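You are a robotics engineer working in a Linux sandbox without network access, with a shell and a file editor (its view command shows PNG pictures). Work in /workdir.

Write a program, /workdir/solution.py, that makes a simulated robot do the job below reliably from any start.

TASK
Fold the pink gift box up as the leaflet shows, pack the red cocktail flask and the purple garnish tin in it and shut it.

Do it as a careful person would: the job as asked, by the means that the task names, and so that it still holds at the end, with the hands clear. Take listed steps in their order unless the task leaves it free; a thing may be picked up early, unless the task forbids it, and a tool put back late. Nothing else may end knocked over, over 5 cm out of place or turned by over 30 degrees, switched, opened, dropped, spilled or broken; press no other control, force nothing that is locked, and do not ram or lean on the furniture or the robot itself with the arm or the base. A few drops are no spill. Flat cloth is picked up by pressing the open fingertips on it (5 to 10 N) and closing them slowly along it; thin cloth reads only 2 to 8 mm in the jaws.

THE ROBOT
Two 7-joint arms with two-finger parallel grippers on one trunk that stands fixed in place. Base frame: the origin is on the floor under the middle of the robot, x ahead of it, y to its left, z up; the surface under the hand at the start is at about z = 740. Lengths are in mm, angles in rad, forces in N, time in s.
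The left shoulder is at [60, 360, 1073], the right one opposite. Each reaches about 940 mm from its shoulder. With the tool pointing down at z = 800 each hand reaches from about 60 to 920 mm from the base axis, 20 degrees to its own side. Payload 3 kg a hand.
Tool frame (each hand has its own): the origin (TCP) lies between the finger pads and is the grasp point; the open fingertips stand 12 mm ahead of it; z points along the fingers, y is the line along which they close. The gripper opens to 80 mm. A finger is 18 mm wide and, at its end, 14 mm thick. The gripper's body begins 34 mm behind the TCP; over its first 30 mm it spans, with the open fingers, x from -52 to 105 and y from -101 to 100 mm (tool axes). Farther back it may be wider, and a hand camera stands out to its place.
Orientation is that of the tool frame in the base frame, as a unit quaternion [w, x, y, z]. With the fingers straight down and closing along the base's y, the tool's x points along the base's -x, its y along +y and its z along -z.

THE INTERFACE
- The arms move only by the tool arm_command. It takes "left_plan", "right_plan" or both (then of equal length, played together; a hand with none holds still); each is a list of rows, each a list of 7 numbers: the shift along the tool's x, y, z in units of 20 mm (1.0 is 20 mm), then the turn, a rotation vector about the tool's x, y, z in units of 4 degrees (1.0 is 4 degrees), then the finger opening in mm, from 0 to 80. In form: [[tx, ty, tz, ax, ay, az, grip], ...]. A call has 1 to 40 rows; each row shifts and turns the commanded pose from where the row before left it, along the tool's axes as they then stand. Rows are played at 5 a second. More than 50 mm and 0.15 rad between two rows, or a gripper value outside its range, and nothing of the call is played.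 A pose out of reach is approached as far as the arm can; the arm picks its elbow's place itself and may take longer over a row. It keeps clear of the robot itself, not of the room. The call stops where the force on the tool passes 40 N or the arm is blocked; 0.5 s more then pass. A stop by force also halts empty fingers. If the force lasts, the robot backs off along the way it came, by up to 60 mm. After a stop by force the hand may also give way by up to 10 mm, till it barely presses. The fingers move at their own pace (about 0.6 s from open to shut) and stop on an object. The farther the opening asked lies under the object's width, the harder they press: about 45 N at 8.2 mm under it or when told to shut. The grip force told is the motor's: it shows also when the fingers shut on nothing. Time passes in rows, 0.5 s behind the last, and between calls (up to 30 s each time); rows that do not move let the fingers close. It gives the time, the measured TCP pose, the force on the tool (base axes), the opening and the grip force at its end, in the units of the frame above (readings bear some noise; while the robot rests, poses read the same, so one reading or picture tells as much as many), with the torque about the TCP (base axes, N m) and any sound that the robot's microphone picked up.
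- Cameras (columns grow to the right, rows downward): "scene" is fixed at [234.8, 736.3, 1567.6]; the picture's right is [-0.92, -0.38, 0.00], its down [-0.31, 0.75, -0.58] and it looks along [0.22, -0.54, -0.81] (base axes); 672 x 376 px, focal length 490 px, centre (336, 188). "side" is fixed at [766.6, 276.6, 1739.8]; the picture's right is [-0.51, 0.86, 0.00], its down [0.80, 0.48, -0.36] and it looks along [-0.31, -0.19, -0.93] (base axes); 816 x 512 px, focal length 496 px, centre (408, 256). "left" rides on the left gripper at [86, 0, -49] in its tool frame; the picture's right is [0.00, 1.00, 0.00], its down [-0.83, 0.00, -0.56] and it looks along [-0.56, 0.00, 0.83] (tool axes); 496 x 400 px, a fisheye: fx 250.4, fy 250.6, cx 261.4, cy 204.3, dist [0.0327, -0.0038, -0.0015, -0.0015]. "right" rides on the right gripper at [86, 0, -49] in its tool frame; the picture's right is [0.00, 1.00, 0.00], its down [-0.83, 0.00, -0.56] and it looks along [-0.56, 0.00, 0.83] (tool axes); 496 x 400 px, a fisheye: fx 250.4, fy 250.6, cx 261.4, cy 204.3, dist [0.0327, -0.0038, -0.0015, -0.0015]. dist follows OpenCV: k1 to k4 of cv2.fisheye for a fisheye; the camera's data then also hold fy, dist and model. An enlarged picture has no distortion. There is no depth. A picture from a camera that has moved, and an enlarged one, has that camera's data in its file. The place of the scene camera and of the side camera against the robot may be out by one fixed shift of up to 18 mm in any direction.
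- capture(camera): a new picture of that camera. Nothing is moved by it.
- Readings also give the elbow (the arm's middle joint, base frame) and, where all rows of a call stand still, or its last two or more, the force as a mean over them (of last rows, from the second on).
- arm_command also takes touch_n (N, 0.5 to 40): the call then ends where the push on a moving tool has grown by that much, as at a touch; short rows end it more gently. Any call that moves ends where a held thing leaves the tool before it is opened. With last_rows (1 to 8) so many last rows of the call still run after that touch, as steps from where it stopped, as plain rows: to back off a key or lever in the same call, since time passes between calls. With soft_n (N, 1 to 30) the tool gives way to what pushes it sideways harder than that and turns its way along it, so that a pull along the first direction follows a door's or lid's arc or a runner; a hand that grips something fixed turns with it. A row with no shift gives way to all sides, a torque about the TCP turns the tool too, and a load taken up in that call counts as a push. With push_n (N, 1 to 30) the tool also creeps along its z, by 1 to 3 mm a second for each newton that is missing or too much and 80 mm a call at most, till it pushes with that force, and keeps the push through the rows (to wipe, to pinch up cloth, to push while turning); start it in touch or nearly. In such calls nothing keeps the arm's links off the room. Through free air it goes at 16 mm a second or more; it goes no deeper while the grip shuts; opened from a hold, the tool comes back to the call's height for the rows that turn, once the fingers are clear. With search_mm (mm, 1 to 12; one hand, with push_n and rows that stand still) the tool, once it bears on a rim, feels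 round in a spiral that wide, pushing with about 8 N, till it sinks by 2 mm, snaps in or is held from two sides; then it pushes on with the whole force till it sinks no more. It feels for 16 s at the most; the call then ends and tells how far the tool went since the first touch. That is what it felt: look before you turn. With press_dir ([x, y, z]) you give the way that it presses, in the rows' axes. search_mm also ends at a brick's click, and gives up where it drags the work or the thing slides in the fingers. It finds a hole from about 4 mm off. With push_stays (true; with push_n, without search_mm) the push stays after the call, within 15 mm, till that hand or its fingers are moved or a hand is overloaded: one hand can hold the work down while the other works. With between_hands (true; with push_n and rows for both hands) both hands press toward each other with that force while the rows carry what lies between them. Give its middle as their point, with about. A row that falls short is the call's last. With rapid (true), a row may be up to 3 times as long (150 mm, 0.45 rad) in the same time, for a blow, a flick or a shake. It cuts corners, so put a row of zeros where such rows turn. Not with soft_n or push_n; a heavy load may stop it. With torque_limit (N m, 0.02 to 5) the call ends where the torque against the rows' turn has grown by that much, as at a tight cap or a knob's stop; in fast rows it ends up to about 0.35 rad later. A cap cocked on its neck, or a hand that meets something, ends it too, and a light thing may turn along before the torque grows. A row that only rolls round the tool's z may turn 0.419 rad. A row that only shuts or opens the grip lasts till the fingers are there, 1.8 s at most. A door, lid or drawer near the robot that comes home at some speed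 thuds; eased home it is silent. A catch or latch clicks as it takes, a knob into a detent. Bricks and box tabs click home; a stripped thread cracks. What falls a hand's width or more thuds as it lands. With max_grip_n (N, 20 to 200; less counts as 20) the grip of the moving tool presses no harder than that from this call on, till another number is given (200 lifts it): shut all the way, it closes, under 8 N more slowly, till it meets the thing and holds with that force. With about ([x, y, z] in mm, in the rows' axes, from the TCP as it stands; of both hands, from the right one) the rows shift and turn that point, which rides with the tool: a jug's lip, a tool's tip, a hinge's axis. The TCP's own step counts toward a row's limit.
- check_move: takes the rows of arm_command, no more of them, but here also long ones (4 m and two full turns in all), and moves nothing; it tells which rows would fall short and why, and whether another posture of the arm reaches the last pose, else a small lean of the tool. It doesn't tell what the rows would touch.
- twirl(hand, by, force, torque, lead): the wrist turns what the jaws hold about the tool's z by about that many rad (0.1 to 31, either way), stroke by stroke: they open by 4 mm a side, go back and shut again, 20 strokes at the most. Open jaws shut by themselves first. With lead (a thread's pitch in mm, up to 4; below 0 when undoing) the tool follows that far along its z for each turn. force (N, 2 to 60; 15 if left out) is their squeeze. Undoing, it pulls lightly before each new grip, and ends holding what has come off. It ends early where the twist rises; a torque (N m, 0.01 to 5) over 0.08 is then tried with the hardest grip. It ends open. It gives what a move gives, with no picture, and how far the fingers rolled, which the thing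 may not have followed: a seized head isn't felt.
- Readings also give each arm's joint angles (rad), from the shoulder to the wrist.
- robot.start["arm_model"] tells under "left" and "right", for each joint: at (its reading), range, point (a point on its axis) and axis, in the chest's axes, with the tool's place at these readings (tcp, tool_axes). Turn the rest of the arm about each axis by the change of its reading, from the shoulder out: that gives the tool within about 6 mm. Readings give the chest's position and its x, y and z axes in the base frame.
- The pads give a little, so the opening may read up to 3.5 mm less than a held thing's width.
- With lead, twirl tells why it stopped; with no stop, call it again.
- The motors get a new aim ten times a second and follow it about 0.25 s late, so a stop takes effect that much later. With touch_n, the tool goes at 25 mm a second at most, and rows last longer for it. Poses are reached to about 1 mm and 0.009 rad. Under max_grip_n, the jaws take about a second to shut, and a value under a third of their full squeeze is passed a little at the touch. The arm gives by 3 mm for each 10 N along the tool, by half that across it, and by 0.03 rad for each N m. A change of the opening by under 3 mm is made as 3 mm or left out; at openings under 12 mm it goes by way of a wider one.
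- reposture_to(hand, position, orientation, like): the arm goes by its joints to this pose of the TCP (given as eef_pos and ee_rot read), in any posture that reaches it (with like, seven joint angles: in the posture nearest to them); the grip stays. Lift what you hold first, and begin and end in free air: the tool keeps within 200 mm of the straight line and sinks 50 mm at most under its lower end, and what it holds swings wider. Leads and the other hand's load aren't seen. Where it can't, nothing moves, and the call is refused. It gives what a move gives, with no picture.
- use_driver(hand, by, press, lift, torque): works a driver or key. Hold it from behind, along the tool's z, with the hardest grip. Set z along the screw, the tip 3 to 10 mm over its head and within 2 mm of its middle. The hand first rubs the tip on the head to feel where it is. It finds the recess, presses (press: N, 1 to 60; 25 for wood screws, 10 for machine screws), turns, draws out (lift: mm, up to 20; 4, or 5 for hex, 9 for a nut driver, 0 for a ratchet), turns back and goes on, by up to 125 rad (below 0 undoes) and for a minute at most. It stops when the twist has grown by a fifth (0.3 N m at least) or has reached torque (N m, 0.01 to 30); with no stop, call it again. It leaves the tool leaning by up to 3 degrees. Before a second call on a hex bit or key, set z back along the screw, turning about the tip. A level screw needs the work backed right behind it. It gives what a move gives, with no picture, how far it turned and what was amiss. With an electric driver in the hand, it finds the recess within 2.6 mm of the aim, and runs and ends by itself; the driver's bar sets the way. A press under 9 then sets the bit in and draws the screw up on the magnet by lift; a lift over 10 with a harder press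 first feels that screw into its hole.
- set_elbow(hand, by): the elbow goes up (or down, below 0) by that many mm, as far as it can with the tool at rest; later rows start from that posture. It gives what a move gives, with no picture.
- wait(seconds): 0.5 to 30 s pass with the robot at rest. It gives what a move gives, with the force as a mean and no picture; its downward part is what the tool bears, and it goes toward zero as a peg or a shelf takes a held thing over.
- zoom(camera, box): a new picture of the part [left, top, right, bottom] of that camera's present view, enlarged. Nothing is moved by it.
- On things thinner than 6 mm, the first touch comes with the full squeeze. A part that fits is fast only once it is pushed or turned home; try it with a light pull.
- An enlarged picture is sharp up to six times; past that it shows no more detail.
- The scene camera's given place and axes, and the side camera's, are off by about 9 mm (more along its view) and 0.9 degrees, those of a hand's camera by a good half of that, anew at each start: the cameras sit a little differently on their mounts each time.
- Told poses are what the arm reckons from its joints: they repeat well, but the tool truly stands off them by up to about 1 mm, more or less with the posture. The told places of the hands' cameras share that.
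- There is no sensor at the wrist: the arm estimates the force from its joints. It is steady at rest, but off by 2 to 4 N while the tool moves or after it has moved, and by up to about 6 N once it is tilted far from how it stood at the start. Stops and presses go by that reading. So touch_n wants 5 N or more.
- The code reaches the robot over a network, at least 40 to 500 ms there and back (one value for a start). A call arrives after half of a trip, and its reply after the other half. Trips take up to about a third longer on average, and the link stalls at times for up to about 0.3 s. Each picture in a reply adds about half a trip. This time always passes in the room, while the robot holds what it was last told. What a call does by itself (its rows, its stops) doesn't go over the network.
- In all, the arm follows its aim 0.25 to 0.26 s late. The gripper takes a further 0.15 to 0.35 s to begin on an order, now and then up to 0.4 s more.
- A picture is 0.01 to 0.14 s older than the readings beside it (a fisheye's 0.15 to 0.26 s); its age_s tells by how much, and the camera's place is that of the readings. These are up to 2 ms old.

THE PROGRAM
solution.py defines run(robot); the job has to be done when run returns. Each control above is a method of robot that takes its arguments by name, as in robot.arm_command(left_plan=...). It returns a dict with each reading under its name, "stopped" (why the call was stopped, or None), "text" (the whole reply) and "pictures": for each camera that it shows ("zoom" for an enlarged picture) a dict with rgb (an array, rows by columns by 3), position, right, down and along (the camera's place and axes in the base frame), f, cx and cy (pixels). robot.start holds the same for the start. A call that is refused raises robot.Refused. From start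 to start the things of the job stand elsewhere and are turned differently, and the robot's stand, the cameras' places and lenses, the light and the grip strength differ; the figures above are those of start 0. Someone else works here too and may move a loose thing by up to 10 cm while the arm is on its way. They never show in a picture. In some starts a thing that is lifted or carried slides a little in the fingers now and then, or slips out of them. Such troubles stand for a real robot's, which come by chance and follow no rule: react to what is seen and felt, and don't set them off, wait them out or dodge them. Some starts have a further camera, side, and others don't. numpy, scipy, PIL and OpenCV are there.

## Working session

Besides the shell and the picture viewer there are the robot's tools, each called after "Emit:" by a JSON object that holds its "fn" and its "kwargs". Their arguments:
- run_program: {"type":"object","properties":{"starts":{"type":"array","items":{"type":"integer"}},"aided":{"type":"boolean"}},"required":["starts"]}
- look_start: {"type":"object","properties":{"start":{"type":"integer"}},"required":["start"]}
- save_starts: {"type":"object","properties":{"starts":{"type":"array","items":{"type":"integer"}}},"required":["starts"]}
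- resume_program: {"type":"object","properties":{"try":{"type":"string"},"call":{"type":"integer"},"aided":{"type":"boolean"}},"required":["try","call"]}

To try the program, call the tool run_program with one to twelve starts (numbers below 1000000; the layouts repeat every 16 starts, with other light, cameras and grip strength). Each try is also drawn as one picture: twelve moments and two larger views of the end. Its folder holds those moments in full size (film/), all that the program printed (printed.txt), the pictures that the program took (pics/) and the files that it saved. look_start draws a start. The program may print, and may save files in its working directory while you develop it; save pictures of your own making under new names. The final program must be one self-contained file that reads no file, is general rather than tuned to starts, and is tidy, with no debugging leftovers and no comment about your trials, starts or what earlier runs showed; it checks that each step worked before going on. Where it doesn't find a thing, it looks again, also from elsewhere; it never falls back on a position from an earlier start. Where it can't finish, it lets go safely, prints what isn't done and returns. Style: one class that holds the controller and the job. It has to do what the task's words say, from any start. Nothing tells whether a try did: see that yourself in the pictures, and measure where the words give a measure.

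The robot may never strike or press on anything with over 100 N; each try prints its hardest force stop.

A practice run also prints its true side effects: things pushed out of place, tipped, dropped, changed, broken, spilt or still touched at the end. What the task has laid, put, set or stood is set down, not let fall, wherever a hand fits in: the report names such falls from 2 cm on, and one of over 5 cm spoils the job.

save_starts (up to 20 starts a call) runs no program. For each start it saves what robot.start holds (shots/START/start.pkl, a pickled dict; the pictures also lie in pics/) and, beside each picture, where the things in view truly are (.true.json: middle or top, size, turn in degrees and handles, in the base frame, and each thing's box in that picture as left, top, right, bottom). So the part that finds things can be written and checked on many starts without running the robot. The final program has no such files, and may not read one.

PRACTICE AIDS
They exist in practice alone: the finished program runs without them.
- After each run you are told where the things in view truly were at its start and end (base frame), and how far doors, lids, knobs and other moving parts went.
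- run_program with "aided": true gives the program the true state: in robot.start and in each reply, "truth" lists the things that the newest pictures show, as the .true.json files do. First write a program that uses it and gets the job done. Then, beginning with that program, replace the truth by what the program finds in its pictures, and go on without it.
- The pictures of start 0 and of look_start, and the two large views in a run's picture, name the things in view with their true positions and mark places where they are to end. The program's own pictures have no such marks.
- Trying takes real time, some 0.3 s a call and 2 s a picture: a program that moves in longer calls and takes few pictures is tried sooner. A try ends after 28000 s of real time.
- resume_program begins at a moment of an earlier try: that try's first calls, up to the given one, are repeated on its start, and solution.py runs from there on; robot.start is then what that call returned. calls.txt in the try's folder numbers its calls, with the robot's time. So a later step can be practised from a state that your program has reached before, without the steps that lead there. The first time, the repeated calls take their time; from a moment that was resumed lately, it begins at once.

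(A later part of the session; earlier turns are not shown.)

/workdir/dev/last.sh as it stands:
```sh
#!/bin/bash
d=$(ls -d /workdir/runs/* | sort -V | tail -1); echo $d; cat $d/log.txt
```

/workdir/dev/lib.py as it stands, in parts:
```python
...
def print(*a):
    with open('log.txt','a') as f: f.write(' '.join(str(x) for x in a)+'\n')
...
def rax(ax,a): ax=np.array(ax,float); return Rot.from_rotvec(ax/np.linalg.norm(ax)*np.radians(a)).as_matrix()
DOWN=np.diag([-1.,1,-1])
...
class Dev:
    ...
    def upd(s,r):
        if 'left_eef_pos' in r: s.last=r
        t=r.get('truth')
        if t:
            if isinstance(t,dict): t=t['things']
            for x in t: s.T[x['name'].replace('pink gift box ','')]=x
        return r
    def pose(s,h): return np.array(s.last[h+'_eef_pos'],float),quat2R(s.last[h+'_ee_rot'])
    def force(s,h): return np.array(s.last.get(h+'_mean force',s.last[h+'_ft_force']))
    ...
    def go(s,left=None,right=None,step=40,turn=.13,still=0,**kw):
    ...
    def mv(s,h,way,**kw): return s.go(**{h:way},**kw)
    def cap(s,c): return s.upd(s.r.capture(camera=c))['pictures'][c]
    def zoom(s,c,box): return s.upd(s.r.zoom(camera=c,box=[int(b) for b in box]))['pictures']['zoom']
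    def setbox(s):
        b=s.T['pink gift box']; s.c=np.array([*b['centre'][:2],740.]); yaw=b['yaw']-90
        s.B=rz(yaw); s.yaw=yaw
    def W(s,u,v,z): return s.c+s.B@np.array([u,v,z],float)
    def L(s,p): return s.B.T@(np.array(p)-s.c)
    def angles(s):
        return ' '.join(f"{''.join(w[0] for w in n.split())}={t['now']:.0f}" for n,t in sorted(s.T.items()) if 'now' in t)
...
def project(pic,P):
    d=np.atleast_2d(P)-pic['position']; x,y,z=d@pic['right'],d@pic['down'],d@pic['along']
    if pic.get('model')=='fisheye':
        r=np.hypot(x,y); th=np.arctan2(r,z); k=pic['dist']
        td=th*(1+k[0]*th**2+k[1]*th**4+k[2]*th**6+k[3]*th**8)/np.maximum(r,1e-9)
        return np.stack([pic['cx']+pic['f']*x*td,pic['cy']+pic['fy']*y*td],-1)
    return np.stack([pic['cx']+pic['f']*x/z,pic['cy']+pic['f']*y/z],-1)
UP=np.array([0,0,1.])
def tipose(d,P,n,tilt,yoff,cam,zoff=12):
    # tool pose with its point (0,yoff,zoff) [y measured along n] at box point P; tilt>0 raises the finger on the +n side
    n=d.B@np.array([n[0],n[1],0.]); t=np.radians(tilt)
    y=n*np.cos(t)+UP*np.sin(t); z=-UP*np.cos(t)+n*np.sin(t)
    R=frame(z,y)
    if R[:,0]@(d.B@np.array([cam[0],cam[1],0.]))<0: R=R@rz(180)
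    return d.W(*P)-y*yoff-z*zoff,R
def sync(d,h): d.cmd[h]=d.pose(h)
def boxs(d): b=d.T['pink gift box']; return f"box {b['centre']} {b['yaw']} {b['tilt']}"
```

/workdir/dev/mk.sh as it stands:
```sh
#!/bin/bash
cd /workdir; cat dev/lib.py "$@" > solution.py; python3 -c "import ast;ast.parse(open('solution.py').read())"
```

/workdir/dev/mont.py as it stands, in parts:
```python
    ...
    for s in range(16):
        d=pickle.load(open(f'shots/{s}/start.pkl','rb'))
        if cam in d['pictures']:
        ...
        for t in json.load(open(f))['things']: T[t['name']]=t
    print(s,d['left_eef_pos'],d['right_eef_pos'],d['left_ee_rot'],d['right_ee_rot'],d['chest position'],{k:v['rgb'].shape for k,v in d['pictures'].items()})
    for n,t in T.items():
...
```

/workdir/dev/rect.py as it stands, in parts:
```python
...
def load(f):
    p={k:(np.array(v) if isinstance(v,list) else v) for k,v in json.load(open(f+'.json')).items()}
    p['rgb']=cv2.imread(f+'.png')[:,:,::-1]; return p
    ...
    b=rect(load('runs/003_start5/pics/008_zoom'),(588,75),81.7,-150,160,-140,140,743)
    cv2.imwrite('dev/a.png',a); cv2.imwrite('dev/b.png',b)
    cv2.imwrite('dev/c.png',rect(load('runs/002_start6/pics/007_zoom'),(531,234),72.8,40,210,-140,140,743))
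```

Emit:
{"fn": "run_program", "kwargs": {"starts": [5], "aided": true}}

```text
start 5: the program ran to its end; ended at 30 s after 17 calls; force stops 0; side effects: none; picture: runs/007_start5/film.png
truly, at the start (base frame, mm): pink gift box middle [588.0, 75.0, 741.0], turned 172.0 degrees; red cocktail flask middle [637.0, -339.0, 749.0], turned 161.0 degrees; pink gift box inside top [588.0, 73.0, 743.0], turned 172.0 degrees; purple garnish tin middle [532.0, -333.0, 748.0], turned -108.0 degrees; pink gift box lid flap middle [543.0, -231.0, 741.0], turned to 0.0 degrees (shut 90.0, open 0.0); pink gift box right lid wing middle [466.0, -124.0, 741.0], turned to 0.0 degrees (shut 90.0, open 0.0); pink gift box lid middle [558.0, -134.0, 741.0], turned to 0.0 degrees (shut 90.0, open 0.0); pink gift box left lid wing middle [649.0, -151.0, 741.0], turned to 0.0 degrees (shut 90.0, open 0.0); pink gift box front wall middle [604.0, 182.0, 741.0], turned to -0.0 degrees (shut 90.0, open 0.0); pink gift box wall top middle [608.0, 212.0, 741.0], turned to -0.0 degrees (shut 90.0, open 0.0); pink gift box inner wall middle [613.0, 241.0, 741.0], turned to -0.0 degrees (shut 90.0, open 0.0); pink gift box left front ear middle [706.0, 167.0, 741.0], turned to -0.0 degrees (shut 90.0, open 0.0); pink gift box left side middle [690.0, 60.0, 741.0], turned to -0.0 degrees (shut 90.0, open 0.0); pink gift box right front ear middle [502.0, 196.0, 741.0], turned to -0.0 degrees (shut 90.0, open 0.0); pink gift box right side middle [486.0, 90.0, 741.0], turned to -0.0 degrees (shut 90.0, open 0.0); pink gift box right back ear middle [471.0, -16.0, 741.0], turned to 0.0 degrees (shut 90.0, open 0.0)
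truly, at the end (base frame, mm): pink gift box middle [588.0, 77.0, 742.0], turned 172.0 degrees; red cocktail flask middle [637.0, -339.0, 749.0], turned 161.0 degrees; pink gift box inside top [588.0, 76.0, 743.0], turned 172.0 degrees; purple garnish tin middle [532.0, -333.0, 748.0], turned -108.0 degrees; pink gift box lid flap middle [544.0, -229.0, 742.0], turned to 0.2 degrees (shut 90.0, open 0.0); pink gift box lid middle [558.0, -132.0, 741.0], turned to 0.1 degrees (shut 90.0, open 0.0); pink gift box right lid wing middle [466.0, -122.0, 742.0], turned to 0.2 degrees (shut 90.0, open 0.0); pink gift box left lid wing middle [649.0, -148.0, 742.0], turned to 0.1 degrees (shut 90.0, open 0.0); pink gift box back wall middle [573.0, -30.0, 742.0], turned to -0.1 degrees (shut 90.0, open 0.0); pink gift box left back ear middle [675.0, -44.0, 742.0], turned to 0.2 degrees (shut 90.0, open 0.0); pink gift box right back ear middle [471.0, -15.0, 742.0], turned to 0.0 degrees (shut 90.0, open 0.0); pink gift box right front ear middle [501.0, 198.0, 742.0], turned to 0.0 degrees (shut 90.0, open 0.0); red oak chip tin middle [545.0, 620.0, 763.0], turned -90.0 degrees; pink gift box inner wall middle [612.0, 243.0, 742.0], turned to 0.0 degrees (shut 90.0, open 0.0); pink gift box left side middle [690.0, 63.0, 742.0], turned to 0.6 degrees (shut 90.0, open 0.0); pink gift box right side middle [486.0, 92.0, 742.0], turned to 0.0 degrees (shut 90.0, open 0.0)
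truly, parts that move: pink gift box lid flap turns from 90 (shut) to 0 (open) degrees: 0 at the start, 0 to 0.2 on the way, 0.2 at the end; pink gift box right lid wing turns from 90 (shut) to 0 (open) degrees: 0 at the start, 0 to 0.2 on the way, 0.2 at the end; pink gift box lid turns from 90 (shut) to 0 (open) degrees: 0 at the start, 0 to 0.1 on the way, 0.1 at the end; pink gift box left lid wing turns from 90 (shut) to 0 (open) degrees: 0 at the start, 0 to 0.1 on the way, 0.1 at the end; pink gift box front wall turns from 90 (shut) to 0 (open) degrees: -0 at the start, -0 to 0.1 on the way, 0.1 at the end; pink gift box wall top turns from 90 (shut) to 0 (open) degrees: -0 at the start, -0 to -0 on the way, -0 at the end; pink gift box inner wall turns from 90 (shut) to 0 (open) degrees: -0 at the start, -0 to -0 on the way, 0 at the end; pink gift box left front ear turns from 90 (shut) to 0 (open) degrees: -0 at the start, -0 to -0 on the way, 0 at the end
```

```bash
/workdir/dev/last.sh
```

```text
/workdir/runs/007_start5
[5] press | l [  -0.  -106.7   14.5] err[-0.  -1.3  5.3] F[ 1.2  3.8 11.8] g64.4 | r [-371.8   60.8  241.9] err[0.1 0.3 0.2] F[1.2 0.3 0. ] g79.9
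[7] squeeze | l [  -0.4 -106.1   14.3] err[-0.4 -0.7  5.1] F[ 0.6  3.3 11.7] g51.8 | r [-371.9   60.8  241.8] err[-0.   0.3  0.1] F[1.2 0.2 0. ] g79.9
0.9 box [590.0, 75.0, 741.0] 171.0 0
[8] tilt 8 | l [  -0.8 -104.2   18.5] err[-0.8 -0.6  3.9] F[-0.3  1.1  6.7] g51.1 | r [-371.9   60.6  241.7] err[-0.   0.1  0. ] F[1.2 0.2 0.1] g79.9
0.1 0.6 box [590.0, 75.0, 741.0] 171.0 0
[10] tilt 18 | l [  -1.  -101.    24.8] err[-1.  -0.7  3.9] F[-1.1  3.5  5.1] g47.4 | r [-371.9   60.7  241.8] err[-0.   0.2  0.1] F[ 1.7 -0.8  0. ] g79.9
0.0 0.6 box [591.0, 74.0, 741.0] 171.0 0
[12] tilt 34.2 | l [ -0.6 -93.8  33.1] err[-0.6 -1.1  3.6] F[0.3 1.6 6.3] g47.0 | r [-371.9   60.7  241.8] err[-0.   0.2  0.1] F[1.4 0.9 0. ] g79.9
0.0 0.6 box [592.0, 74.0, 741.0] 171.0 0
after bw=-0 fw=0 iw=-0 lbe=0 lfe=0 llw=0 ls=1 l=-0 lf=-0 rbe=0 rfe=0 rlw=0 rs=0 wt=-0 box [587.0, 75.0, 742.0] 172.0 0
[23] press | l [302.4 180.8 259.5] err[-0.4 -0.1 -0.5] F[-1.5  1.8  0.1] g61.8 | r [-311.6   -0.7   13.9] err[ 0.3 -0.7  4.5] F[-0.8  6.2 13.2] g55.9
[24] squeeze | l [302.4 180.8 259.4] err[-0.4 -0.1 -0.6] F[-1.5  1.8  0.1] g61.8 | r [-311.1   -1.3   14. ] err[ 0.8 -1.3  4.6] F[-0.8  5.1 11.8] g43.3
5.9 box [587.0, 75.0, 742.0] 172.0 0
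[26] tilt 34.2 | l [302.4 180.6 259.3] err[-0.4 -0.3 -0.7] F[-1.8  1.7  1.2] g61.8 | r [-298.8   -1.8   30.2] err[ 1.1 -1.8  2.9] F[-0.4 -0.1  7.7] g38.1
0.0 0.1 box [588.0, 74.0, 741.0] 172.0 0
after bw=-0 fw=0 iw=0 lbe=0 lfe=0 llw=0 ls=1 l=0 lf=0 rbe=0 rfe=0 rlw=0 rs=0 wt=-0 box [588.0, 77.0, 742.0] 172.0 0
```

```bash
cd /workdir; cat > dev/e5.py <<'E'
def prise(d,h,name,H,n,L,cam,a=4,sq=6,depth=8,top=32,t0=-1.,pre=3):
    print('---',name,a,sq,depth,t0,pre)
    H=np.array([*H,0.]); N=np.array([*n,0.]); w=L+a+6; nn=d.B@N;  ax=np.cross(nn,UP)
    def at(z): return tipose(d,H-N*a+UP*z,n,t0,-w/2,cam)
    def st(t):
        p,R=d.pose(h); y=R[:,1]*np.sign(R[:,1]@nn); g=d.last[h+'_gripper_width']; A=p+R[:,2]*12-y*g/2; Bq=A+y*g
        print(t,'tilt %.1f'%np.degrees(np.arcsin(y[2])),'A',d.L(A),'B',d.L(Bq),'g',g,'ff',d.last[h+'_finger_force'],'F',d.B.T@d.force(h),'M %.2f'%(ax@d.last[h+'_moment']),'ang',d.T[name]['now'],boxs(d))
    d.mv(h,[(*at(60),w),at(12)],still=1); st('free'); sync(d,h)
    d.mv(h,[at(3-depth)],step=4,still=1); st('press')
    w2=L+a-sq
    d.grip[h]=w2
    d.go(**{h:[]},still=pre); st('squeeze')
    w=d.last[h+'_gripper_width']
    p,R=d.cmd[h]; y=R[:,1]*np.sign(R[:,1]@nn)
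    piv=p+R[:,2]*12-y*(w/2+10)
    ts=[0,6,top]
    for t0_,t1 in zip(ts,ts[1:]):
        way=[]
        for t in np.linspace(t0_,t1,int((t1-t0_)/6)+2)[1:]:
            Q=rax(ax,t); way.append((piv+Q@(p-piv),Q@R,w2 if t<16 else w2-3.2))
        d.mv(h,way); st(f'tilt {t1}')
        if t1==6: d.zoom(h,[100,230,400,400])
    p,R=d.cmd[h]; d.mv(h,[(p+UP*10,R),(p+UP*10,R,w+10),(p+UP*10,R),(p+UP*50,R),at(90)]); print('after',d.T[name]['now'],boxs(d)); sync(d,h); d.setbox()
def run(robot):
    d=Dev(robot); d.setbox(); d.cap('left')
    prise(d,'left','left side',(0,-76.5),(0,-1),53,(-1,0),t0=-.5,sq=8,pre=1)
    prise(d,'left','inner wall',(134.5,0),(1,0),56.5,(0,1),t0=-1,sq=12,a=8,pre=1)
    d.mv('left',[([450,400,1000],DOWN)]); d.cap('right')
    prise(d,'right','lid flap',(-287.5,0),(-1,0),44,(0,1),t0=0,sq=8,pre=1)
E
dev/mk.sh dev/e5.py
```

```text
(no output)
```

Emit:
{"fn": "run_program", "kwargs": {"starts": [5], "aided": true}}

```text
start 5: the program ran to its end; ended at 39 s after 24 calls; force stops 0; side effects: none; picture: runs/008_start5/film.png
truly, at the start (base frame, mm): pink gift box middle [588.0, 75.0, 741.0], turned 172.0 degrees; red cocktail flask middle [637.0, -339.0, 749.0], turned 161.0 degrees; pink gift box inside top [588.0, 73.0, 743.0], turned 172.0 degrees; purple garnish tin middle [532.0, -333.0, 748.0], turned -108.0 degrees; pink gift box lid flap middle [543.0, -231.0, 741.0], turned to 0.0 degrees (shut 90.0, open 0.0); pink gift box right lid wing middle [466.0, -124.0, 741.0], turned to 0.0 degrees (shut 90.0, open 0.0); pink gift box lid middle [558.0, -134.0, 741.0], turned to 0.0 degrees (shut 90.0, open 0.0); pink gift box left lid wing middle [649.0, -151.0, 741.0], turned to 0.0 degrees (shut 90.0, open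 0.0); pink gift box front wall middle [604.0, 182.0, 741.0], turned to -0.0 degrees (shut 90.0, open 0.0); pink gift box wall top middle [608.0, 212.0, 741.0], turned to -0.0 degrees (shut 90.0, open 0.0); pink gift box inner wall middle [613.0, 241.0, 741.0], turned to -0.0 degrees (shut 90.0, open 0.0); pink gift box left front ear middle [706.0, 167.0, 741.0], turned to -0.0 degrees (shut 90.0, open 0.0); pink gift box left side middle [690.0, 60.0, 741.0], turned to -0.0 degrees (shut 90.0, open 0.0); pink gift box right front ear middle [502.0, 196.0, 741.0], turned to -0.0 degrees (shut 90.0, open 0.0); pink gift box right side middle [486.0, 90.0, 741.0], turned to -0.0 degrees (shut 90.0, open 0.0); pink gift box right back ear middle [471.0, -16.0, 741.0], turned to 0.0 degrees (shut 90.0, open 0.0)
truly, at the end (base frame, mm): pink gift box middle [587.0, 72.0, 742.0], turned 172.0 degrees; red cocktail flask middle [637.0, -339.0, 749.0], turned 161.0 degrees; pink gift box inside top [587.0, 71.0, 743.0], turned 172.0 degrees; purple garnish tin middle [532.0, -333.0, 748.0], turned -108.0 degrees; pink gift box lid flap middle [544.0, -234.0, 742.0], turned to 0.3 degrees (shut 90.0, open 0.0); pink gift box lid middle [558.0, -137.0, 741.0], turned to 0.1 degrees (shut 90.0, open 0.0); pink gift box right lid wing middle [466.0, -127.0, 742.0], turned to 0.4 degrees (shut 90.0, open 0.0); pink gift box left lid wing middle [649.0, -153.0, 742.0], turned to 0.4 degrees (shut 90.0, open 0.0); pink gift box back wall middle [572.0, -35.0, 742.0], turned to -0.2 degrees (shut 90.0, open 0.0); pink gift box right back ear middle [470.0, -20.0, 742.0], turned to 0.0 degrees (shut 90.0, open 0.0); pink gift box left back ear middle [674.0, -48.0, 742.0], turned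 to 0.2 degrees (shut 90.0, open 0.0); pink gift box right front ear middle [500.0, 193.0, 742.0], turned to 0.1 degrees (shut 90.0, open 0.0); red oak chip tin middle [545.0, 620.0, 763.0], turned -90.0 degrees; pink gift box right side middle [485.0, 87.0, 742.0], turned to 0.2 degrees (shut 90.0, open 0.0); pink gift box left side middle [689.0, 58.0, 742.0], turned to 0.2 degrees (shut 90.0, open 0.0); pink gift box inner wall middle [610.0, 238.0, 744.0], turned to 3.9 degrees (shut 90.0, open 0.0)
truly, parts that move: pink gift box lid flap turns from 90 (shut) to 0 (open) degrees: 0 at the start, 0 to 0.3 on the way, 0.3 at the end; pink gift box right lid wing turns from 90 (shut) to 0 (open) degrees: 0 at the start, 0 to 0.4 on the way, 0.4 at the end; pink gift box lid turns from 90 (shut) to 0 (open) degrees: 0 at the start, -0.1 to 0.1 on the way, 0.1 at the end; pink gift box left lid wing turns from 90 (shut) to 0 (open) degrees: 0 at the start, 0 to 0.4 on the way, 0.4 at the end; pink gift box front wall turns from 90 (shut) to 0 (open) degrees: -0 at the start, -0.1 to 0.2 on the way, -0 at the end; pink gift box wall top turns from 90 (shut) to 0 (open) degrees: -0 at the start, -0 to 16.9 on the way, 1.6 at the end; pink gift box inner wall turns from 90 (shut) to 0 (open) degrees: -0 at the start, -0 to 21 on the way, 3.9 at the end; pink gift box left front ear turns from 90 (shut) to 0 (open) degrees: -0 at the start, -0 to 0.2 on the way, 0.2 at the end
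```

```bash
/workdir/dev/last.sh
```

```text
/workdir/runs/008_start5
--- left side 4 8 8 -0.5 1
free tilt -0.4 A [  0.  -72.4  11.6] B [  -0.  -135.3   11.2] g 62.9 ff 0.0 F [-1.5  0.8  0.8] M -0.12 ang -0.0 box [588.0, 75.0, 741.0] 172.0 0
press tilt -1.5 A [ -0.1 -72.4   3.5] B [  -0.2 -136.4    1.7] g 64.0 ff 2.6 F [ 0.7  4.4 16.1] M -0.75 ang 0.0 box [588.0, 75.0, 741.0] 172.0 0
squeeze tilt -1.2 A [ -0.5 -80.2   3.3] B [  -0.6 -130.1    2.3] g 50.0 ff 2.7 F [ 0.3  3.2 15.5] M -0.60 ang 0.1 box [588.0, 74.0, 741.0] 172.0 0
tilt 6 tilt 5.0 A [ -0.8 -80.4   3.7] B [  -0.6 -129.4    8. ] g 49.2 ff 1.1 F [-0.5  4.6 14.1] M -0.51 ang 0.1 box [588.0, 74.0, 741.0] 172.0 0
tilt 32 tilt 30.9 A [ -0.6 -79.4   9.4] B [  -0.6 -118.5   32.8] g 45.5 ff 0.1 F [-0.5  7.3 14.1] M -0.41 ang 0.1 box [589.0, 74.0, 741.0] 172.0 0
after 0.2 box [585.0, 74.0, 741.0] 172.0 0
--- inner wall 8 12 8 -1 1
free tilt -0.9 A [125.5   1.5  11.5] B [196.2   1.5  10.3] g 70.7 ff 0.1 F [-1.8  0.7  0.5] M 0.37 ang 0.0 box [585.0, 74.0, 741.0] 172.0 0
press tilt -1.7 A [126.3  -1.    3. ] B [197.   -1.3   1. ] g 70.7 ff 0.1 F [-1.   8.6 16.5] M -0.25 ang 0.0 box [586.0, 74.0, 741.0] 172.0 0
squeeze tilt -1.8 A [134.3  -2.4   3.5] B [189.3  -2.1   1.7] g 55.1 ff 8.4 F [-2.2  5.3 17.2] M -0.16 ang 0.1 box [586.0, 72.0, 742.0] 172.0 0
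tilt 6 tilt 4.1 A [134.5  -2.5   3.5] B [189.2  -2.2   7.4] g 54.8 ff 7.3 F [ 4.5  5.3 13. ] M -0.50 ang 3.6 box [586.0, 72.0, 742.0] 172.0 0
tilt 32 tilt 30.1 A [134.7  -3.4   9. ] B [178.2  -2.6  34.3] g 50.3 ff 4.3 F [ 2.3  2.9 17.2] M -0.24 ang 21.0 box [586.0, 72.0, 742.0] 172.0 0
after 3.9 box [585.0, 68.0, 742.0] 172.0 0
--- lid flap 4 8 8 0 1
free tilt -0.0 A [-283.5    0.2   11.8] B [-337.5    0.3   11.8] g 54.0 ff 0.1 F [0.4 0.1 0.5] M 0.12 ang 0.0 box [585.0, 68.0, 742.0] 172.0 0
press tilt -0.9 A [-283.3   -0.7    3. ] B [-336.9   -0.9    2.2] g 53.6 ff 0.0 F [-1.3  4.7 21.2] M -0.11 ang 0.1 box [585.0, 68.0, 742.0] 172.0 0
squeeze tilt -0.1 A [-290.5   -2.1    3.4] B [-330.1   -2.3    3.4] g 39.6 ff 0.1 F [-0.9  3.4 19.3] M 0.28 ang -0.0 box [586.0, 69.0, 742.0] 172.0 0
tilt 6 tilt 4.9 A [-290.6   -2.3    3.4] B [-329.6   -2.4    6.7] g 39.2 ff 0.1 F [-2.3  2.7 15.2] M -0.26 ang 0.1 box [586.0, 69.0, 742.0] 172.0 0
tilt 32 tilt 31.3 A [-289.3   -2.6    8.8] B [-319.1   -2.5   26.9] g 34.8 ff 0.2 F [-1.6 -0.8 15.1] M -0.40 ang 0.2 box [586.0, 68.0, 742.0] 172.0 0
after 0.3 box [587.0, 72.0, 742.0] 172.0 0
```

```bash
cd /workdir; cat > dev/p1.py <<'E'
def prise(d,h,name,H,n,L,cam,w0=None,depth=7,top=34,slide=8,dbg=False):
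    print('---',name,w0,depth,top,slide)
    H=np.array([*H,0.]); N=np.array([*n,0.]); nn=d.B@N;  ax=np.cross(nn,UP); w0=w0 or min(79,L+27); TH=13.
    def st(t):
        p,R=d.pose(h); y=R[:,1]*np.sign(R[:,1]@nn); g=d.last[h+'_gripper_width']; A=p+R[:,2]*12-y*g/2; Bq=A+y*g
        print(t,'tilt %.1f'%np.degrees(np.arcsin(y[2])),'A',d.L(A),'B',d.L(Bq),'g',g,'ff',d.last[h+'_finger_force'],'F',d.B.T@d.force(h),'ang',d.T[name]['now'],boxs(d))
    def at(z): return tipose(d,H+N*(L+2.5-w0)+UP*z,n,-1.,-w0/2,cam)
    d.mv(h,[(*at(60),w0),at(12)],still=1); st('free'); sync(d,h)
    d.mv(h,[at(3-depth)],step=4); st('press')
    w1=w0-12; a0=w1+TH-L; shift=-3.5
    d.grip[h]=w1-2.5
    d.go(**{h:[]},still=1); st('squeeze')
    way=[]; g=d.grip[h]
    for t in np.linspace(0,top,8)[1:]:
        a=a0-slide*t/top; r=np.radians(t); D=a*np.cos(r)+np.sqrt(L*L-(a*np.sin(r))**2); w=D-TH
        if g-(w-2.5)>1.5: g=min(w-2.5,g-3.05)
        way.append((*tipose(d,H+N*(shift-a)+UP*(3-depth),n,t,-w/2-TH,cam),g))
    for part in ([way[:2],way[2:5],way[5:]] if dbg else [way]):
        d.mv(h,part); st('tilt')
    p,R=d.cmd[h]; w=d.last[h+'_gripper_width']; d.mv(h,[(p+UP*10+nn*8,R),(p+UP*14+nn*8,R,min(80,w+16)),(p+UP*14+nn*8,R),(p+UP*60+nn*8,R),at(110)]); print('after',d.T[name]['now'],boxs(d)); sync(d,h); d.setbox()
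def turn(d,h,name,H,n,L,cam,a0,tops,dwell=0):
    H=np.array([*H,1.5])
    def at(a,r): return tipose(d,H,n,a-90,0,cam,zoff=r)
    r=L-8
    d.mv(h,[(*at(a0,r+70),50),at(a0,r)],still=1); d.st('fork'); print(d.T[name]['now'],boxs(d))
    for top in tops:
        d.grip[h]=0; d.go(**{h:[]},still=3,max_grip_n=20); print('pinch',d.last[h+'_gripper_width'],d.last[h+'_finger_force'],d.T[name]['now'],boxs(d))
        d.mv(h,[at(a,r) for a in np.linspace(a0,top,int(abs(top-a0)/6)+2)[1:]],still=1); print('turned',top,d.B.T@d.force(h),d.T[name]['now'],boxs(d))
        if dwell: d.upd(d.r.wait(seconds=dwell))
        d.grip[h]=50; d.go(**{h:[]},still=3); print('released',d.T[name]['now'],boxs(d)); a0=top
    d.upd(d.r.wait(seconds=8)); print('later',d.T[name]['now'])
    d.mv(h,[at(a0,r+40),at(90,r+90)]); d.cap(h); print('after',d.angles(),boxs(d)); sync(d,h); d.setbox()
E
cat > dev/e6.py <<'E'
def run(robot):
    d=Dev(robot); d.setbox(); d.cap('left')
    prise(d,'left','left side',(0,-76.5),(0,-1),53,(-1,0),dbg=True)
    if d.T['left side']['now']>15: turn(d,'left','left side',(0,-76.5),(0,-1),53,(-1,0),58,[70,90,115])
    d.mv('left',[([450,400,1000],DOWN)]); d.cap('right')
    prise(d,'right','lid flap',(-287.5,0),(-1,0),44,(0,1))
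    if d.T['lid flap']['now']>15: turn(d,'right','lid flap',(-287.5,0),(-1,0),44,(0,1),60,[90],dwell=10)
E
dev/mk.sh dev/p1.py dev/e6.py
```

```text
(no output)
```

Emit:
{"fn": "run_program", "kwargs": {"starts": [5], "aided": true}}

```text
start 5: the program ran to its end; ended at 27 s after 15 calls; force stops 1, the hardest at 40 N; side effects: none; picture: runs/009_start5/film.png
truly, at the start (base frame, mm): pink gift box middle [588.0, 75.0, 741.0], turned 172.0 degrees; red cocktail flask middle [637.0, -339.0, 749.0], turned 161.0 degrees; pink gift box inside top [588.0, 73.0, 743.0], turned 172.0 degrees; purple garnish tin middle [532.0, -333.0, 748.0], turned -108.0 degrees; pink gift box lid flap middle [543.0, -231.0, 741.0], turned to 0.0 degrees (shut 90.0, open 0.0); pink gift box right lid wing middle [466.0, -124.0, 741.0], turned to 0.0 degrees (shut 90.0, open 0.0); pink gift box lid middle [558.0, -134.0, 741.0], turned to 0.0 degrees (shut 90.0, open 0.0); pink gift box left lid wing middle [649.0, -151.0, 741.0], turned to 0.0 degrees (shut 90.0, open 0.0); pink gift box front wall middle [604.0, 182.0, 741.0], turned to -0.0 degrees (shut 90.0, open 0.0); pink gift box wall top middle [608.0, 212.0, 741.0], turned to -0.0 degrees (shut 90.0, open 0.0); pink gift box inner wall middle [613.0, 241.0, 741.0], turned to -0.0 degrees (shut 90.0, open 0.0); pink gift box left front ear middle [706.0, 167.0, 741.0], turned to -0.0 degrees (shut 90.0, open 0.0); pink gift box left side middle [690.0, 60.0, 741.0], turned to -0.0 degrees (shut 90.0, open 0.0); pink gift box right front ear middle [502.0, 196.0, 741.0], turned to -0.0 degrees (shut 90.0, open 0.0); pink gift box right side middle [486.0, 90.0, 741.0], turned to -0.0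 degrees (shut 90.0, open 0.0); pink gift box right back ear middle [471.0, -16.0, 741.0], turned to 0.0 degrees (shut 90.0, open 0.0)
truly, at the end (base frame, mm): pink gift box middle [592.0, 68.0, 742.0], turned 172.0 degrees; red cocktail flask middle [637.0, -339.0, 749.0], turned 161.0 degrees; pink gift box inside top [591.0, 66.0, 743.0], turned 172.0 degrees; purple garnish tin middle [532.0, -333.0, 748.0], turned -108.0 degrees; pink gift box lid flap middle [546.0, -238.0, 742.0], turned to 1.3 degrees (shut 90.0, open 0.0); pink gift box lid middle [561.0, -141.0, 741.0], turned to 0.0 degrees (shut 90.0, open 0.0); pink gift box left lid wing middle [652.0, -158.0, 742.0], turned to 0.4 degrees (shut 90.0, open 0.0); pink gift box right lid wing middle [469.0, -131.0, 742.0], turned to 0.3 degrees (shut 90.0, open 0.0); pink gift box back wall middle [576.0, -39.0, 742.0], turned to -0.0 degrees (shut 90.0, open 0.0); pink gift box left back ear middle [678.0, -54.0, 742.0], turned to 0.2 degrees (shut 90.0, open 0.0); pink gift box right back ear middle [474.0, -23.0, 742.0], turned to 0.1 degrees (shut 90.0, open 0.0); pink gift box left side middle [694.0, 53.0, 742.0], turned to 0.7 degrees (shut 90.0, open 0.0); pink gift box right side middle [490.0, 83.0, 742.0], turned to 0.2 degrees (shut 90.0, open 0.0); pink gift box right front ear middle [506.0, 189.0, 742.0], turned to 0.1 degrees (shut 90.0, open 0.0); red oak chip tin middle [545.0, 620.0, 763.0], turned -90.0 degrees; pink gift box inner wall middle [616.0, 234.0, 742.0], turned to -0.0 degrees (shut 90.0, open 0.0)
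truly, parts that move: pink gift box lid flap turns from 90 (shut) to 0 (open) degrees: 0 at the start, 0 to 1.3 on the way, 1.3 at the end; pink gift box right lid wing turns from 90 (shut) to 0 (open) degrees: 0 at the start, 0 to 0.3 on the way, 0.3 at the end; pink gift box lid turns from 90 (shut) to 0 (open) degrees: 0 at the start, -0.1 to 0 on the way, 0 at the end; pink gift box left lid wing turns from 90 (shut) to 0 (open) degrees: 0 at the start, 0 to 0.4 on the way, 0.4 at the end; pink gift box front wall turns from 90 (shut) to 0 (open) degrees: -0 at the start, -0 to 0.2 on the way, 0.1 at the end; pink gift box wall top turns from 90 (shut) to 0 (open) degrees: -0 at the start, -0 to -0 on the way, -0 at the end; pink gift box inner wall turns from 90 (shut) to 0 (open) degrees: -0 at the start, -0 to -0 on the way, -0 at the end; pink gift box left front ear turns from 90 (shut) to 0 (open) degrees: -0 at the start, -0 to -0 on the way, -0 at the end
```

```bash
/workdir/dev/last.sh
```

```text
/workdir/runs/009_start5
--- left side None 7 34 8
free tilt -1.0 A [  0.1 -52.3  11.9] B [   0.1 -132.2   10.5] g 79.9 ff 0.0 F [-2.2  0.7  1. ] ang -0.0 box [588.0, 75.0, 741.0] 172.0 0
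press tilt -1.5 A [  0.  -52.4   3.4] B [  -0.1 -132.2    1.4] g 79.9 ff 0.1 F [ 0.8  4.9 15.5] ang 0.0 box [588.0, 75.0, 741.0] 172.0 0
squeeze tilt -1.5 A [ -0.1 -61.6   3.2] B [  -0.2 -127.1    1.6] g 65.5 ff 4.0 F [ 0.4  2.6 15.4] ang 0.7 box [585.0, 75.0, 741.0] 172.0 0
tilt tilt 9.1 A [ -0.6 -62.4   4.5] B [  -0.6 -123.    14.2] g 61.4 ff 0.2 F [-2.7  4.4 10.3] ang 0.8 box [586.0, 74.0, 741.0] 172.0 0
tilt tilt 23.6 A [ -0.2 -64.5   8.3] B [  -0.3 -115.    30.4] g 55.1 ff 0.1 F [ 0.5  5.2 11.9] ang 0.8 box [589.0, 74.0, 741.0] 172.0 0
tilt tilt 33.4 A [ -0.4 -64.7  10.1] B [  -0.3 -107.9   38.6] g 51.8 ff 0.0 F [-1.1  6.5 13.4] ang 0.8 box [590.0, 74.0, 741.0] 172.0 0
after 0.8 box [593.0, 74.0, 742.0] 172.0 0
--- lid flap None 7 34 8
free tilt -0.9 A [-263.2    0.2   11.4] B [-334.2    0.2   10.2] g 71.0 ff 0.0 F [ 0.4 -0.5  0.5] ang 0.0 box [593.0, 74.0, 742.0] 172.0 0
press tilt -1.8 A [-262.5   -0.4    2.9] B [-333.2   -0.7    0.7] g 70.7 ff 0.1 F [-1.   3.7 15.9] ang 0.1 box [593.0, 74.0, 742.0] 172.0 0
  STOP stopped in row 1 (right hand): the force on the tool passed its limit at 40 N (the readings are from after the stop); the commanded pose is now the measured one
squeeze tilt -1.9 A [-263.5   -0.6    3.3] B [-332.    -0.8    1.1] g 68.5 ff 0.1 F [-0.8  4.6 17.9] ang 1.2 box [592.0, 81.0, 741.0] 172.0 0
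tilt tilt 33.4 A [-273.4   -2.4    9.8] B [-309.2   -2.2   33.4] g 42.9 ff 0.1 F [-0.5 -1.9 11.1] ang 1.3 box [593.0, 71.0, 742.0] 172.0 0
after 1.3 box [592.0, 68.0, 742.0] 172.0 0
```

```bash
cd /workdir
cat > dev/top.py <<'E'
import sys,pickle; sys.path.insert(0,'/workdir/dev')
from lib import *
ims=[]
for s in range(16):
    d=pickle.load(open(f'shots/{s}/start.pkl','rb'))
    x,y=np.meshgrid(np.arange(1000,300,-2.),np.arange(650,-500,-2.),indexing='ij')
    P=np.stack([x.ravel(),y.ravel(),740+0*x.ravel()],-1); out=None
    for c in ('left','right'):
        p=d['pictures'][c]; q=project(p,P).reshape(*x.shape,2).astype(np.float32)
        im=cv2.remap(np.ascontiguousarray(p['rgb'][:,:,::-1]),q[...,0]-.5,q[...,1]-.5,cv2.INTER_LINEAR)
        if out is None: out=im
        else:
            m=(y<(d['left_eef_pos'][1]+d['right_eef_pos'][1])/2-100); out[m]=im[m]
    for X in range(400,1000,100): cv2.line(out,(0,(1000-X)//2),(575,(1000-X)//2),(0,255,0),1); cv2.putText(out,str(X),(0,(1000-X)//2),0,.4,(0,255,255))
    for Y in range(-400,650,200): cv2.line(out,((650-Y)//2,0),((650-Y)//2,350),(0,255,0),1); cv2.putText(out,str(Y),((650-Y)//2,345),0,.4,(0,255,255))
    cv2.putText(out,str(s),(5,25),0,1,(0,255,255),2); ims.append(cv2.resize(out,(500,304),interpolation=cv2.INTER_AREA))
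cv2.imwrite('dev/a.png',np.vstack([np.hstack(ims[i*4:i*4+4]) for i in range(4)]))
E
python3 dev/top.py
```

```text
(no output)
```

View /workdir/dev/a.png

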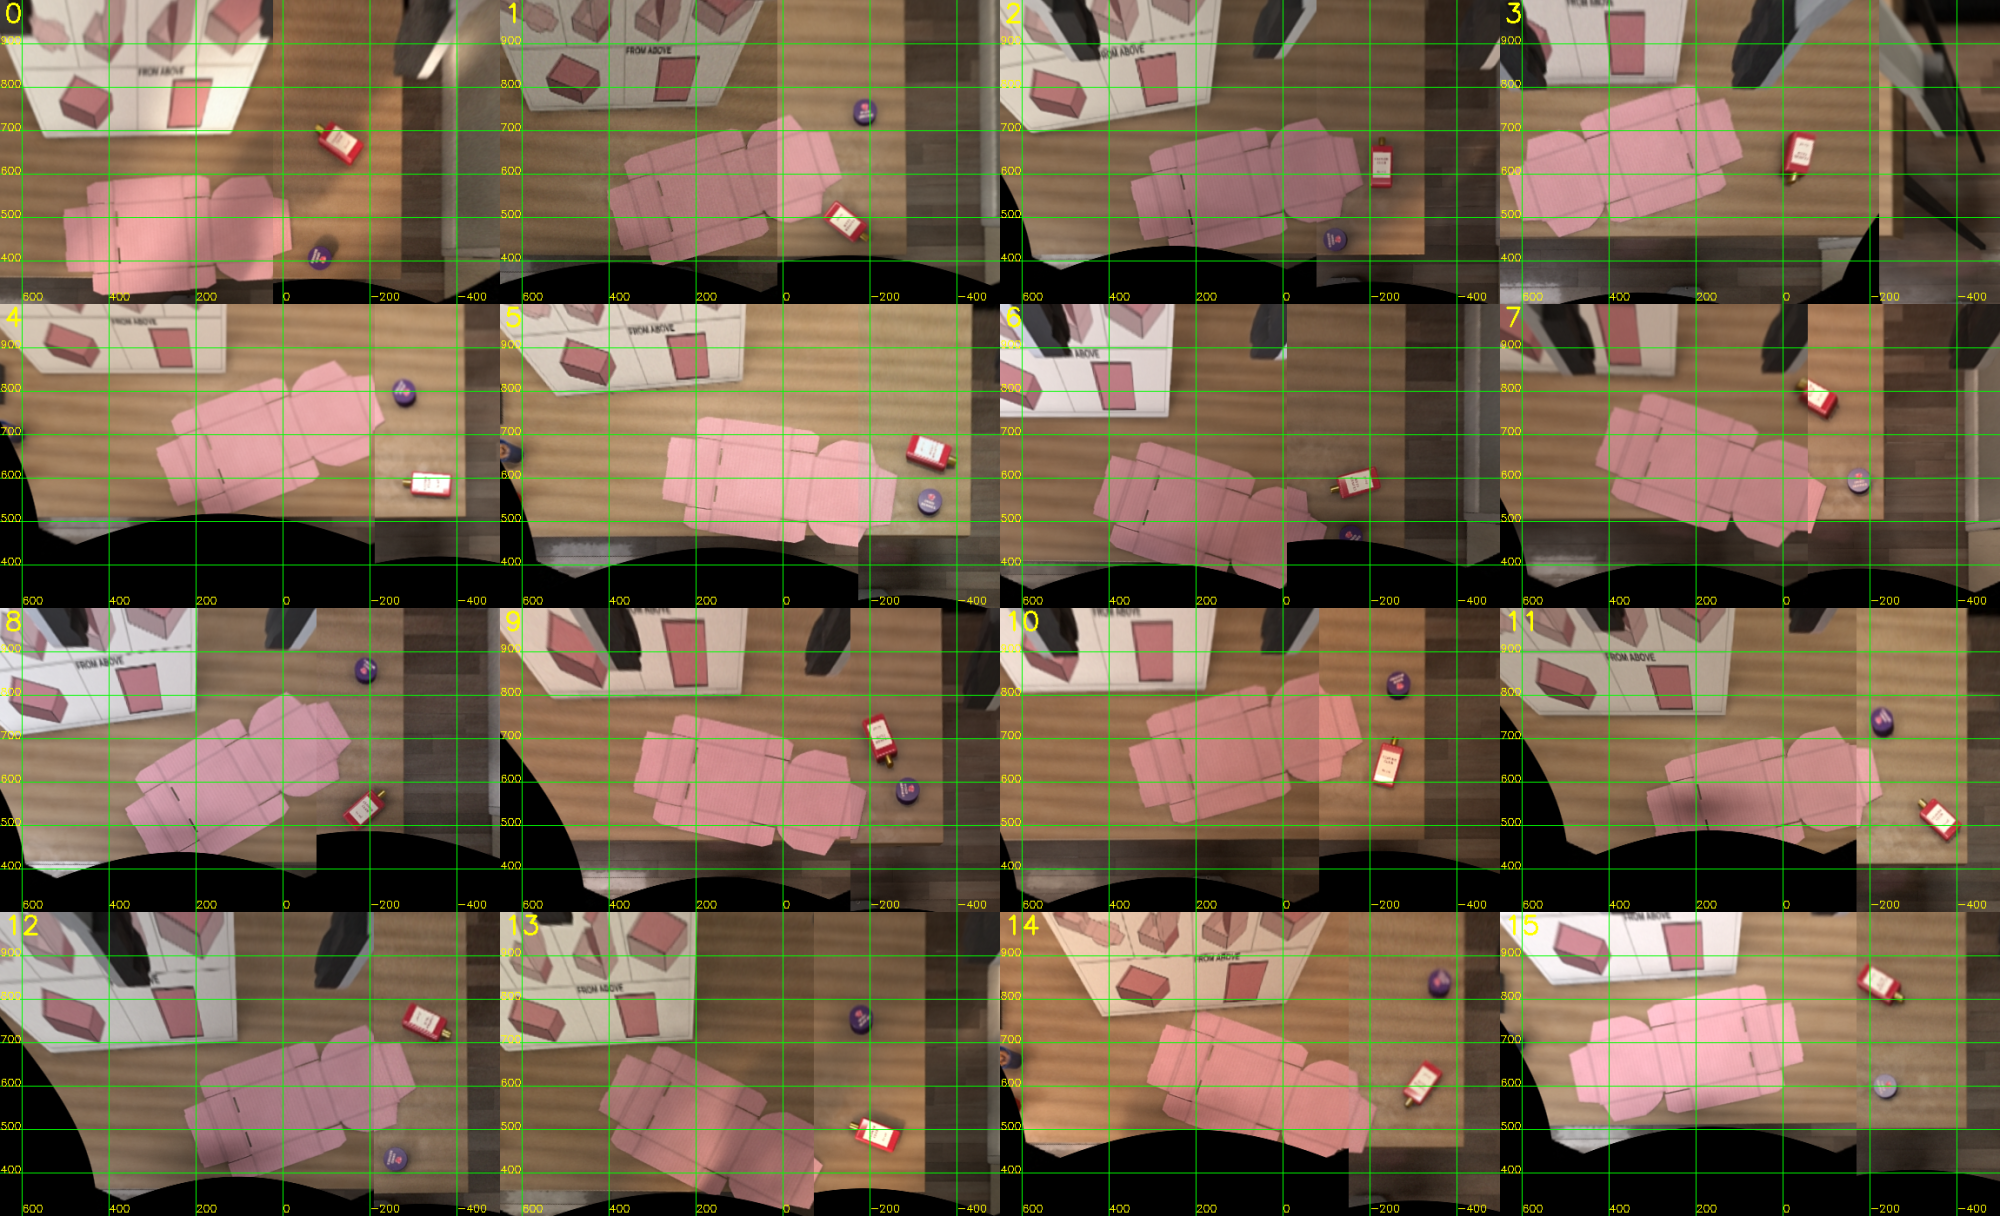

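```bash
cd /workdir
cat > dev/p1.py <<'E'
def V(d,n): return d.B@np.array([n[0],n[1],0.])
def tool(d,P,cam,lean=0,tip=(0,0,12)):
    # camera toward box direction cam; lean>0 leans the hand toward the camera side; tool point tip at box point P
    x=V(d,cam); x/=np.linalg.norm(x); R=np.column_stack([x,np.cross(-UP,x),-UP])@rax([0,1,0],-lean)
    return d.W(*P)-R@np.array(tip,float),R
def hold(d,h,P,cam,lean=0,force=25,w=80):
    tip=(8*np.sign(lean),0,12)
    d.mv(h,[(*tool(d,(*P,110),cam,lean,tip),w),tool(d,(*P,8),cam,lean,tip)])
    d.mv(h,[tool(d,(*P,0),cam,lean,tip)],step=2)
    R=d.cmd[h][1]
    d.go(**{h:[]},still=6,push_n=force,push_stays=True,press_dir=[float(x) for x in R.T@-UP]); d.setbox(); d.st('hold'); print(boxs(d))
def leave(d,h,dz=120):
    p,R=d.cmd[h]; d.mv(h,[(p+UP*dz,R)],still=1); sync(d,h)
def prise(d,h,name,H,n,L,cam,over=3,top=45,spiral=0,rows=6,lean=0):
    H=np.array([*H,0.]); N=np.array([*n,0.]); side=np.sign(np.dot(cam,n))
    if side: tip=(-8.8*side,0,12)
    else: tip=(0,-14.3*np.sign(tool(d,H,cam)[1][:,1]@V(d,n)),12)
    def at(r,z): return tool(d,H+N*r+UP*z,cam,lean,tip)
    d.mv(h,[(*at(L+5,100),0),at(L+5,10)],still=1); sync(d,h)
    d.mv(h,[at(L+5,-1),at(L-over,-0.5)],step=3); d.st('edge')
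    way=[]
    for a in np.linspace(0,top,rows+1)[1:]:
        t=np.radians(a); r=L-over-spiral*a/top
        way.append(at(r*np.cos(t)+1.*np.sin(t),1.5+r*np.sin(t)-1.*np.cos(t)))
    d.mv(h,way); d.st('arc'); print(name,over,spiral,'->',d.angles(),boxs(d))
    p,R=d.cmd[h]; d.mv(h,[(p+V(d,n)*25,R),(p+V(d,n)*25+UP*90,R)]); print('   rest',d.angles()); sync(d,h)
def turn(d,h,name,H,n,L,cam,a0,tops,dwell=0):
    H=np.array([*H,1.5])
    def at(a,r): return tipose(d,H,n,a-90,0,cam,zoff=r)
    r=L-8
    d.mv(h,[(*at(a0,r+70),50),at(a0,r)],still=1); d.st('fork'); print(d.T[name]['now'],boxs(d))
    for top in tops:
        d.grip[h]=0; d.go(**{h:[]},still=3,max_grip_n=20); print('pinch',d.last[h+'_gripper_width'],d.last[h+'_finger_force'],d.T[name]['now'],boxs(d))
        d.mv(h,[at(a,r) for a in np.linspace(a0,top,int(abs(top-a0)/6)+2)[1:]],still=1); print('turned',top,d.B.T@d.force(h),d.T[name]['now'],boxs(d))
        if dwell: d.upd(d.r.wait(seconds=dwell))
        d.grip[h]=50; d.go(**{h:[]},still=3); print('released',d.T[name]['now'],boxs(d)); a0=top
    d.upd(d.r.wait(seconds=8)); print('later',d.T[name]['now'])
    d.mv(h,[at(a0,r+40),at(90,r+90)]); d.cap(h); print('after',d.angles(),boxs(d)); sync(d,h); d.setbox()
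E
cat > dev/e6.py <<'E'
def run(robot):
    d=Dev(robot); d.setbox(); d.cap('left')
    d.mv('left',[([500,350,1000],DOWN)])
    hold(d,'right',(-100,0),(-1,0))
    r=robot.check_move(left_plan=[[0,-15,0,0,0,0,0],[0,0,10,0,0,0,0]]); print(r['text'][-600:],r.keys())
    prise(d,'left','left side',(20,-76.5),(0,-1),53,(0,1),over=3.5,spiral=2); d.setbox()
    prise(d,'left','right side',(20,76.5),(0,1),53,(0,1),over=3.5,spiral=2); d.setbox()
    prise(d,'left','inner wall',(134.5,0),(1,0),56.5,(1,0),over=3.5,top=70,rows=8); d.setbox()
    leave(d,'right'); d.mv('right',[([450,-300,1000],DOWN)])
    if d.T['left side']['now']>15: turn(d,'left','left side',(0,-76.5),(0,-1),53,(1,0),60,[70,90,115])
    if d.T['right side']['now']>15: turn(d,'left','right side',(0,76.5),(0,1),53,(1,0),60,[90,108],dwell=10)
E
dev/mk.sh dev/p1.py dev/e6.py
```

```text
(no output)
```

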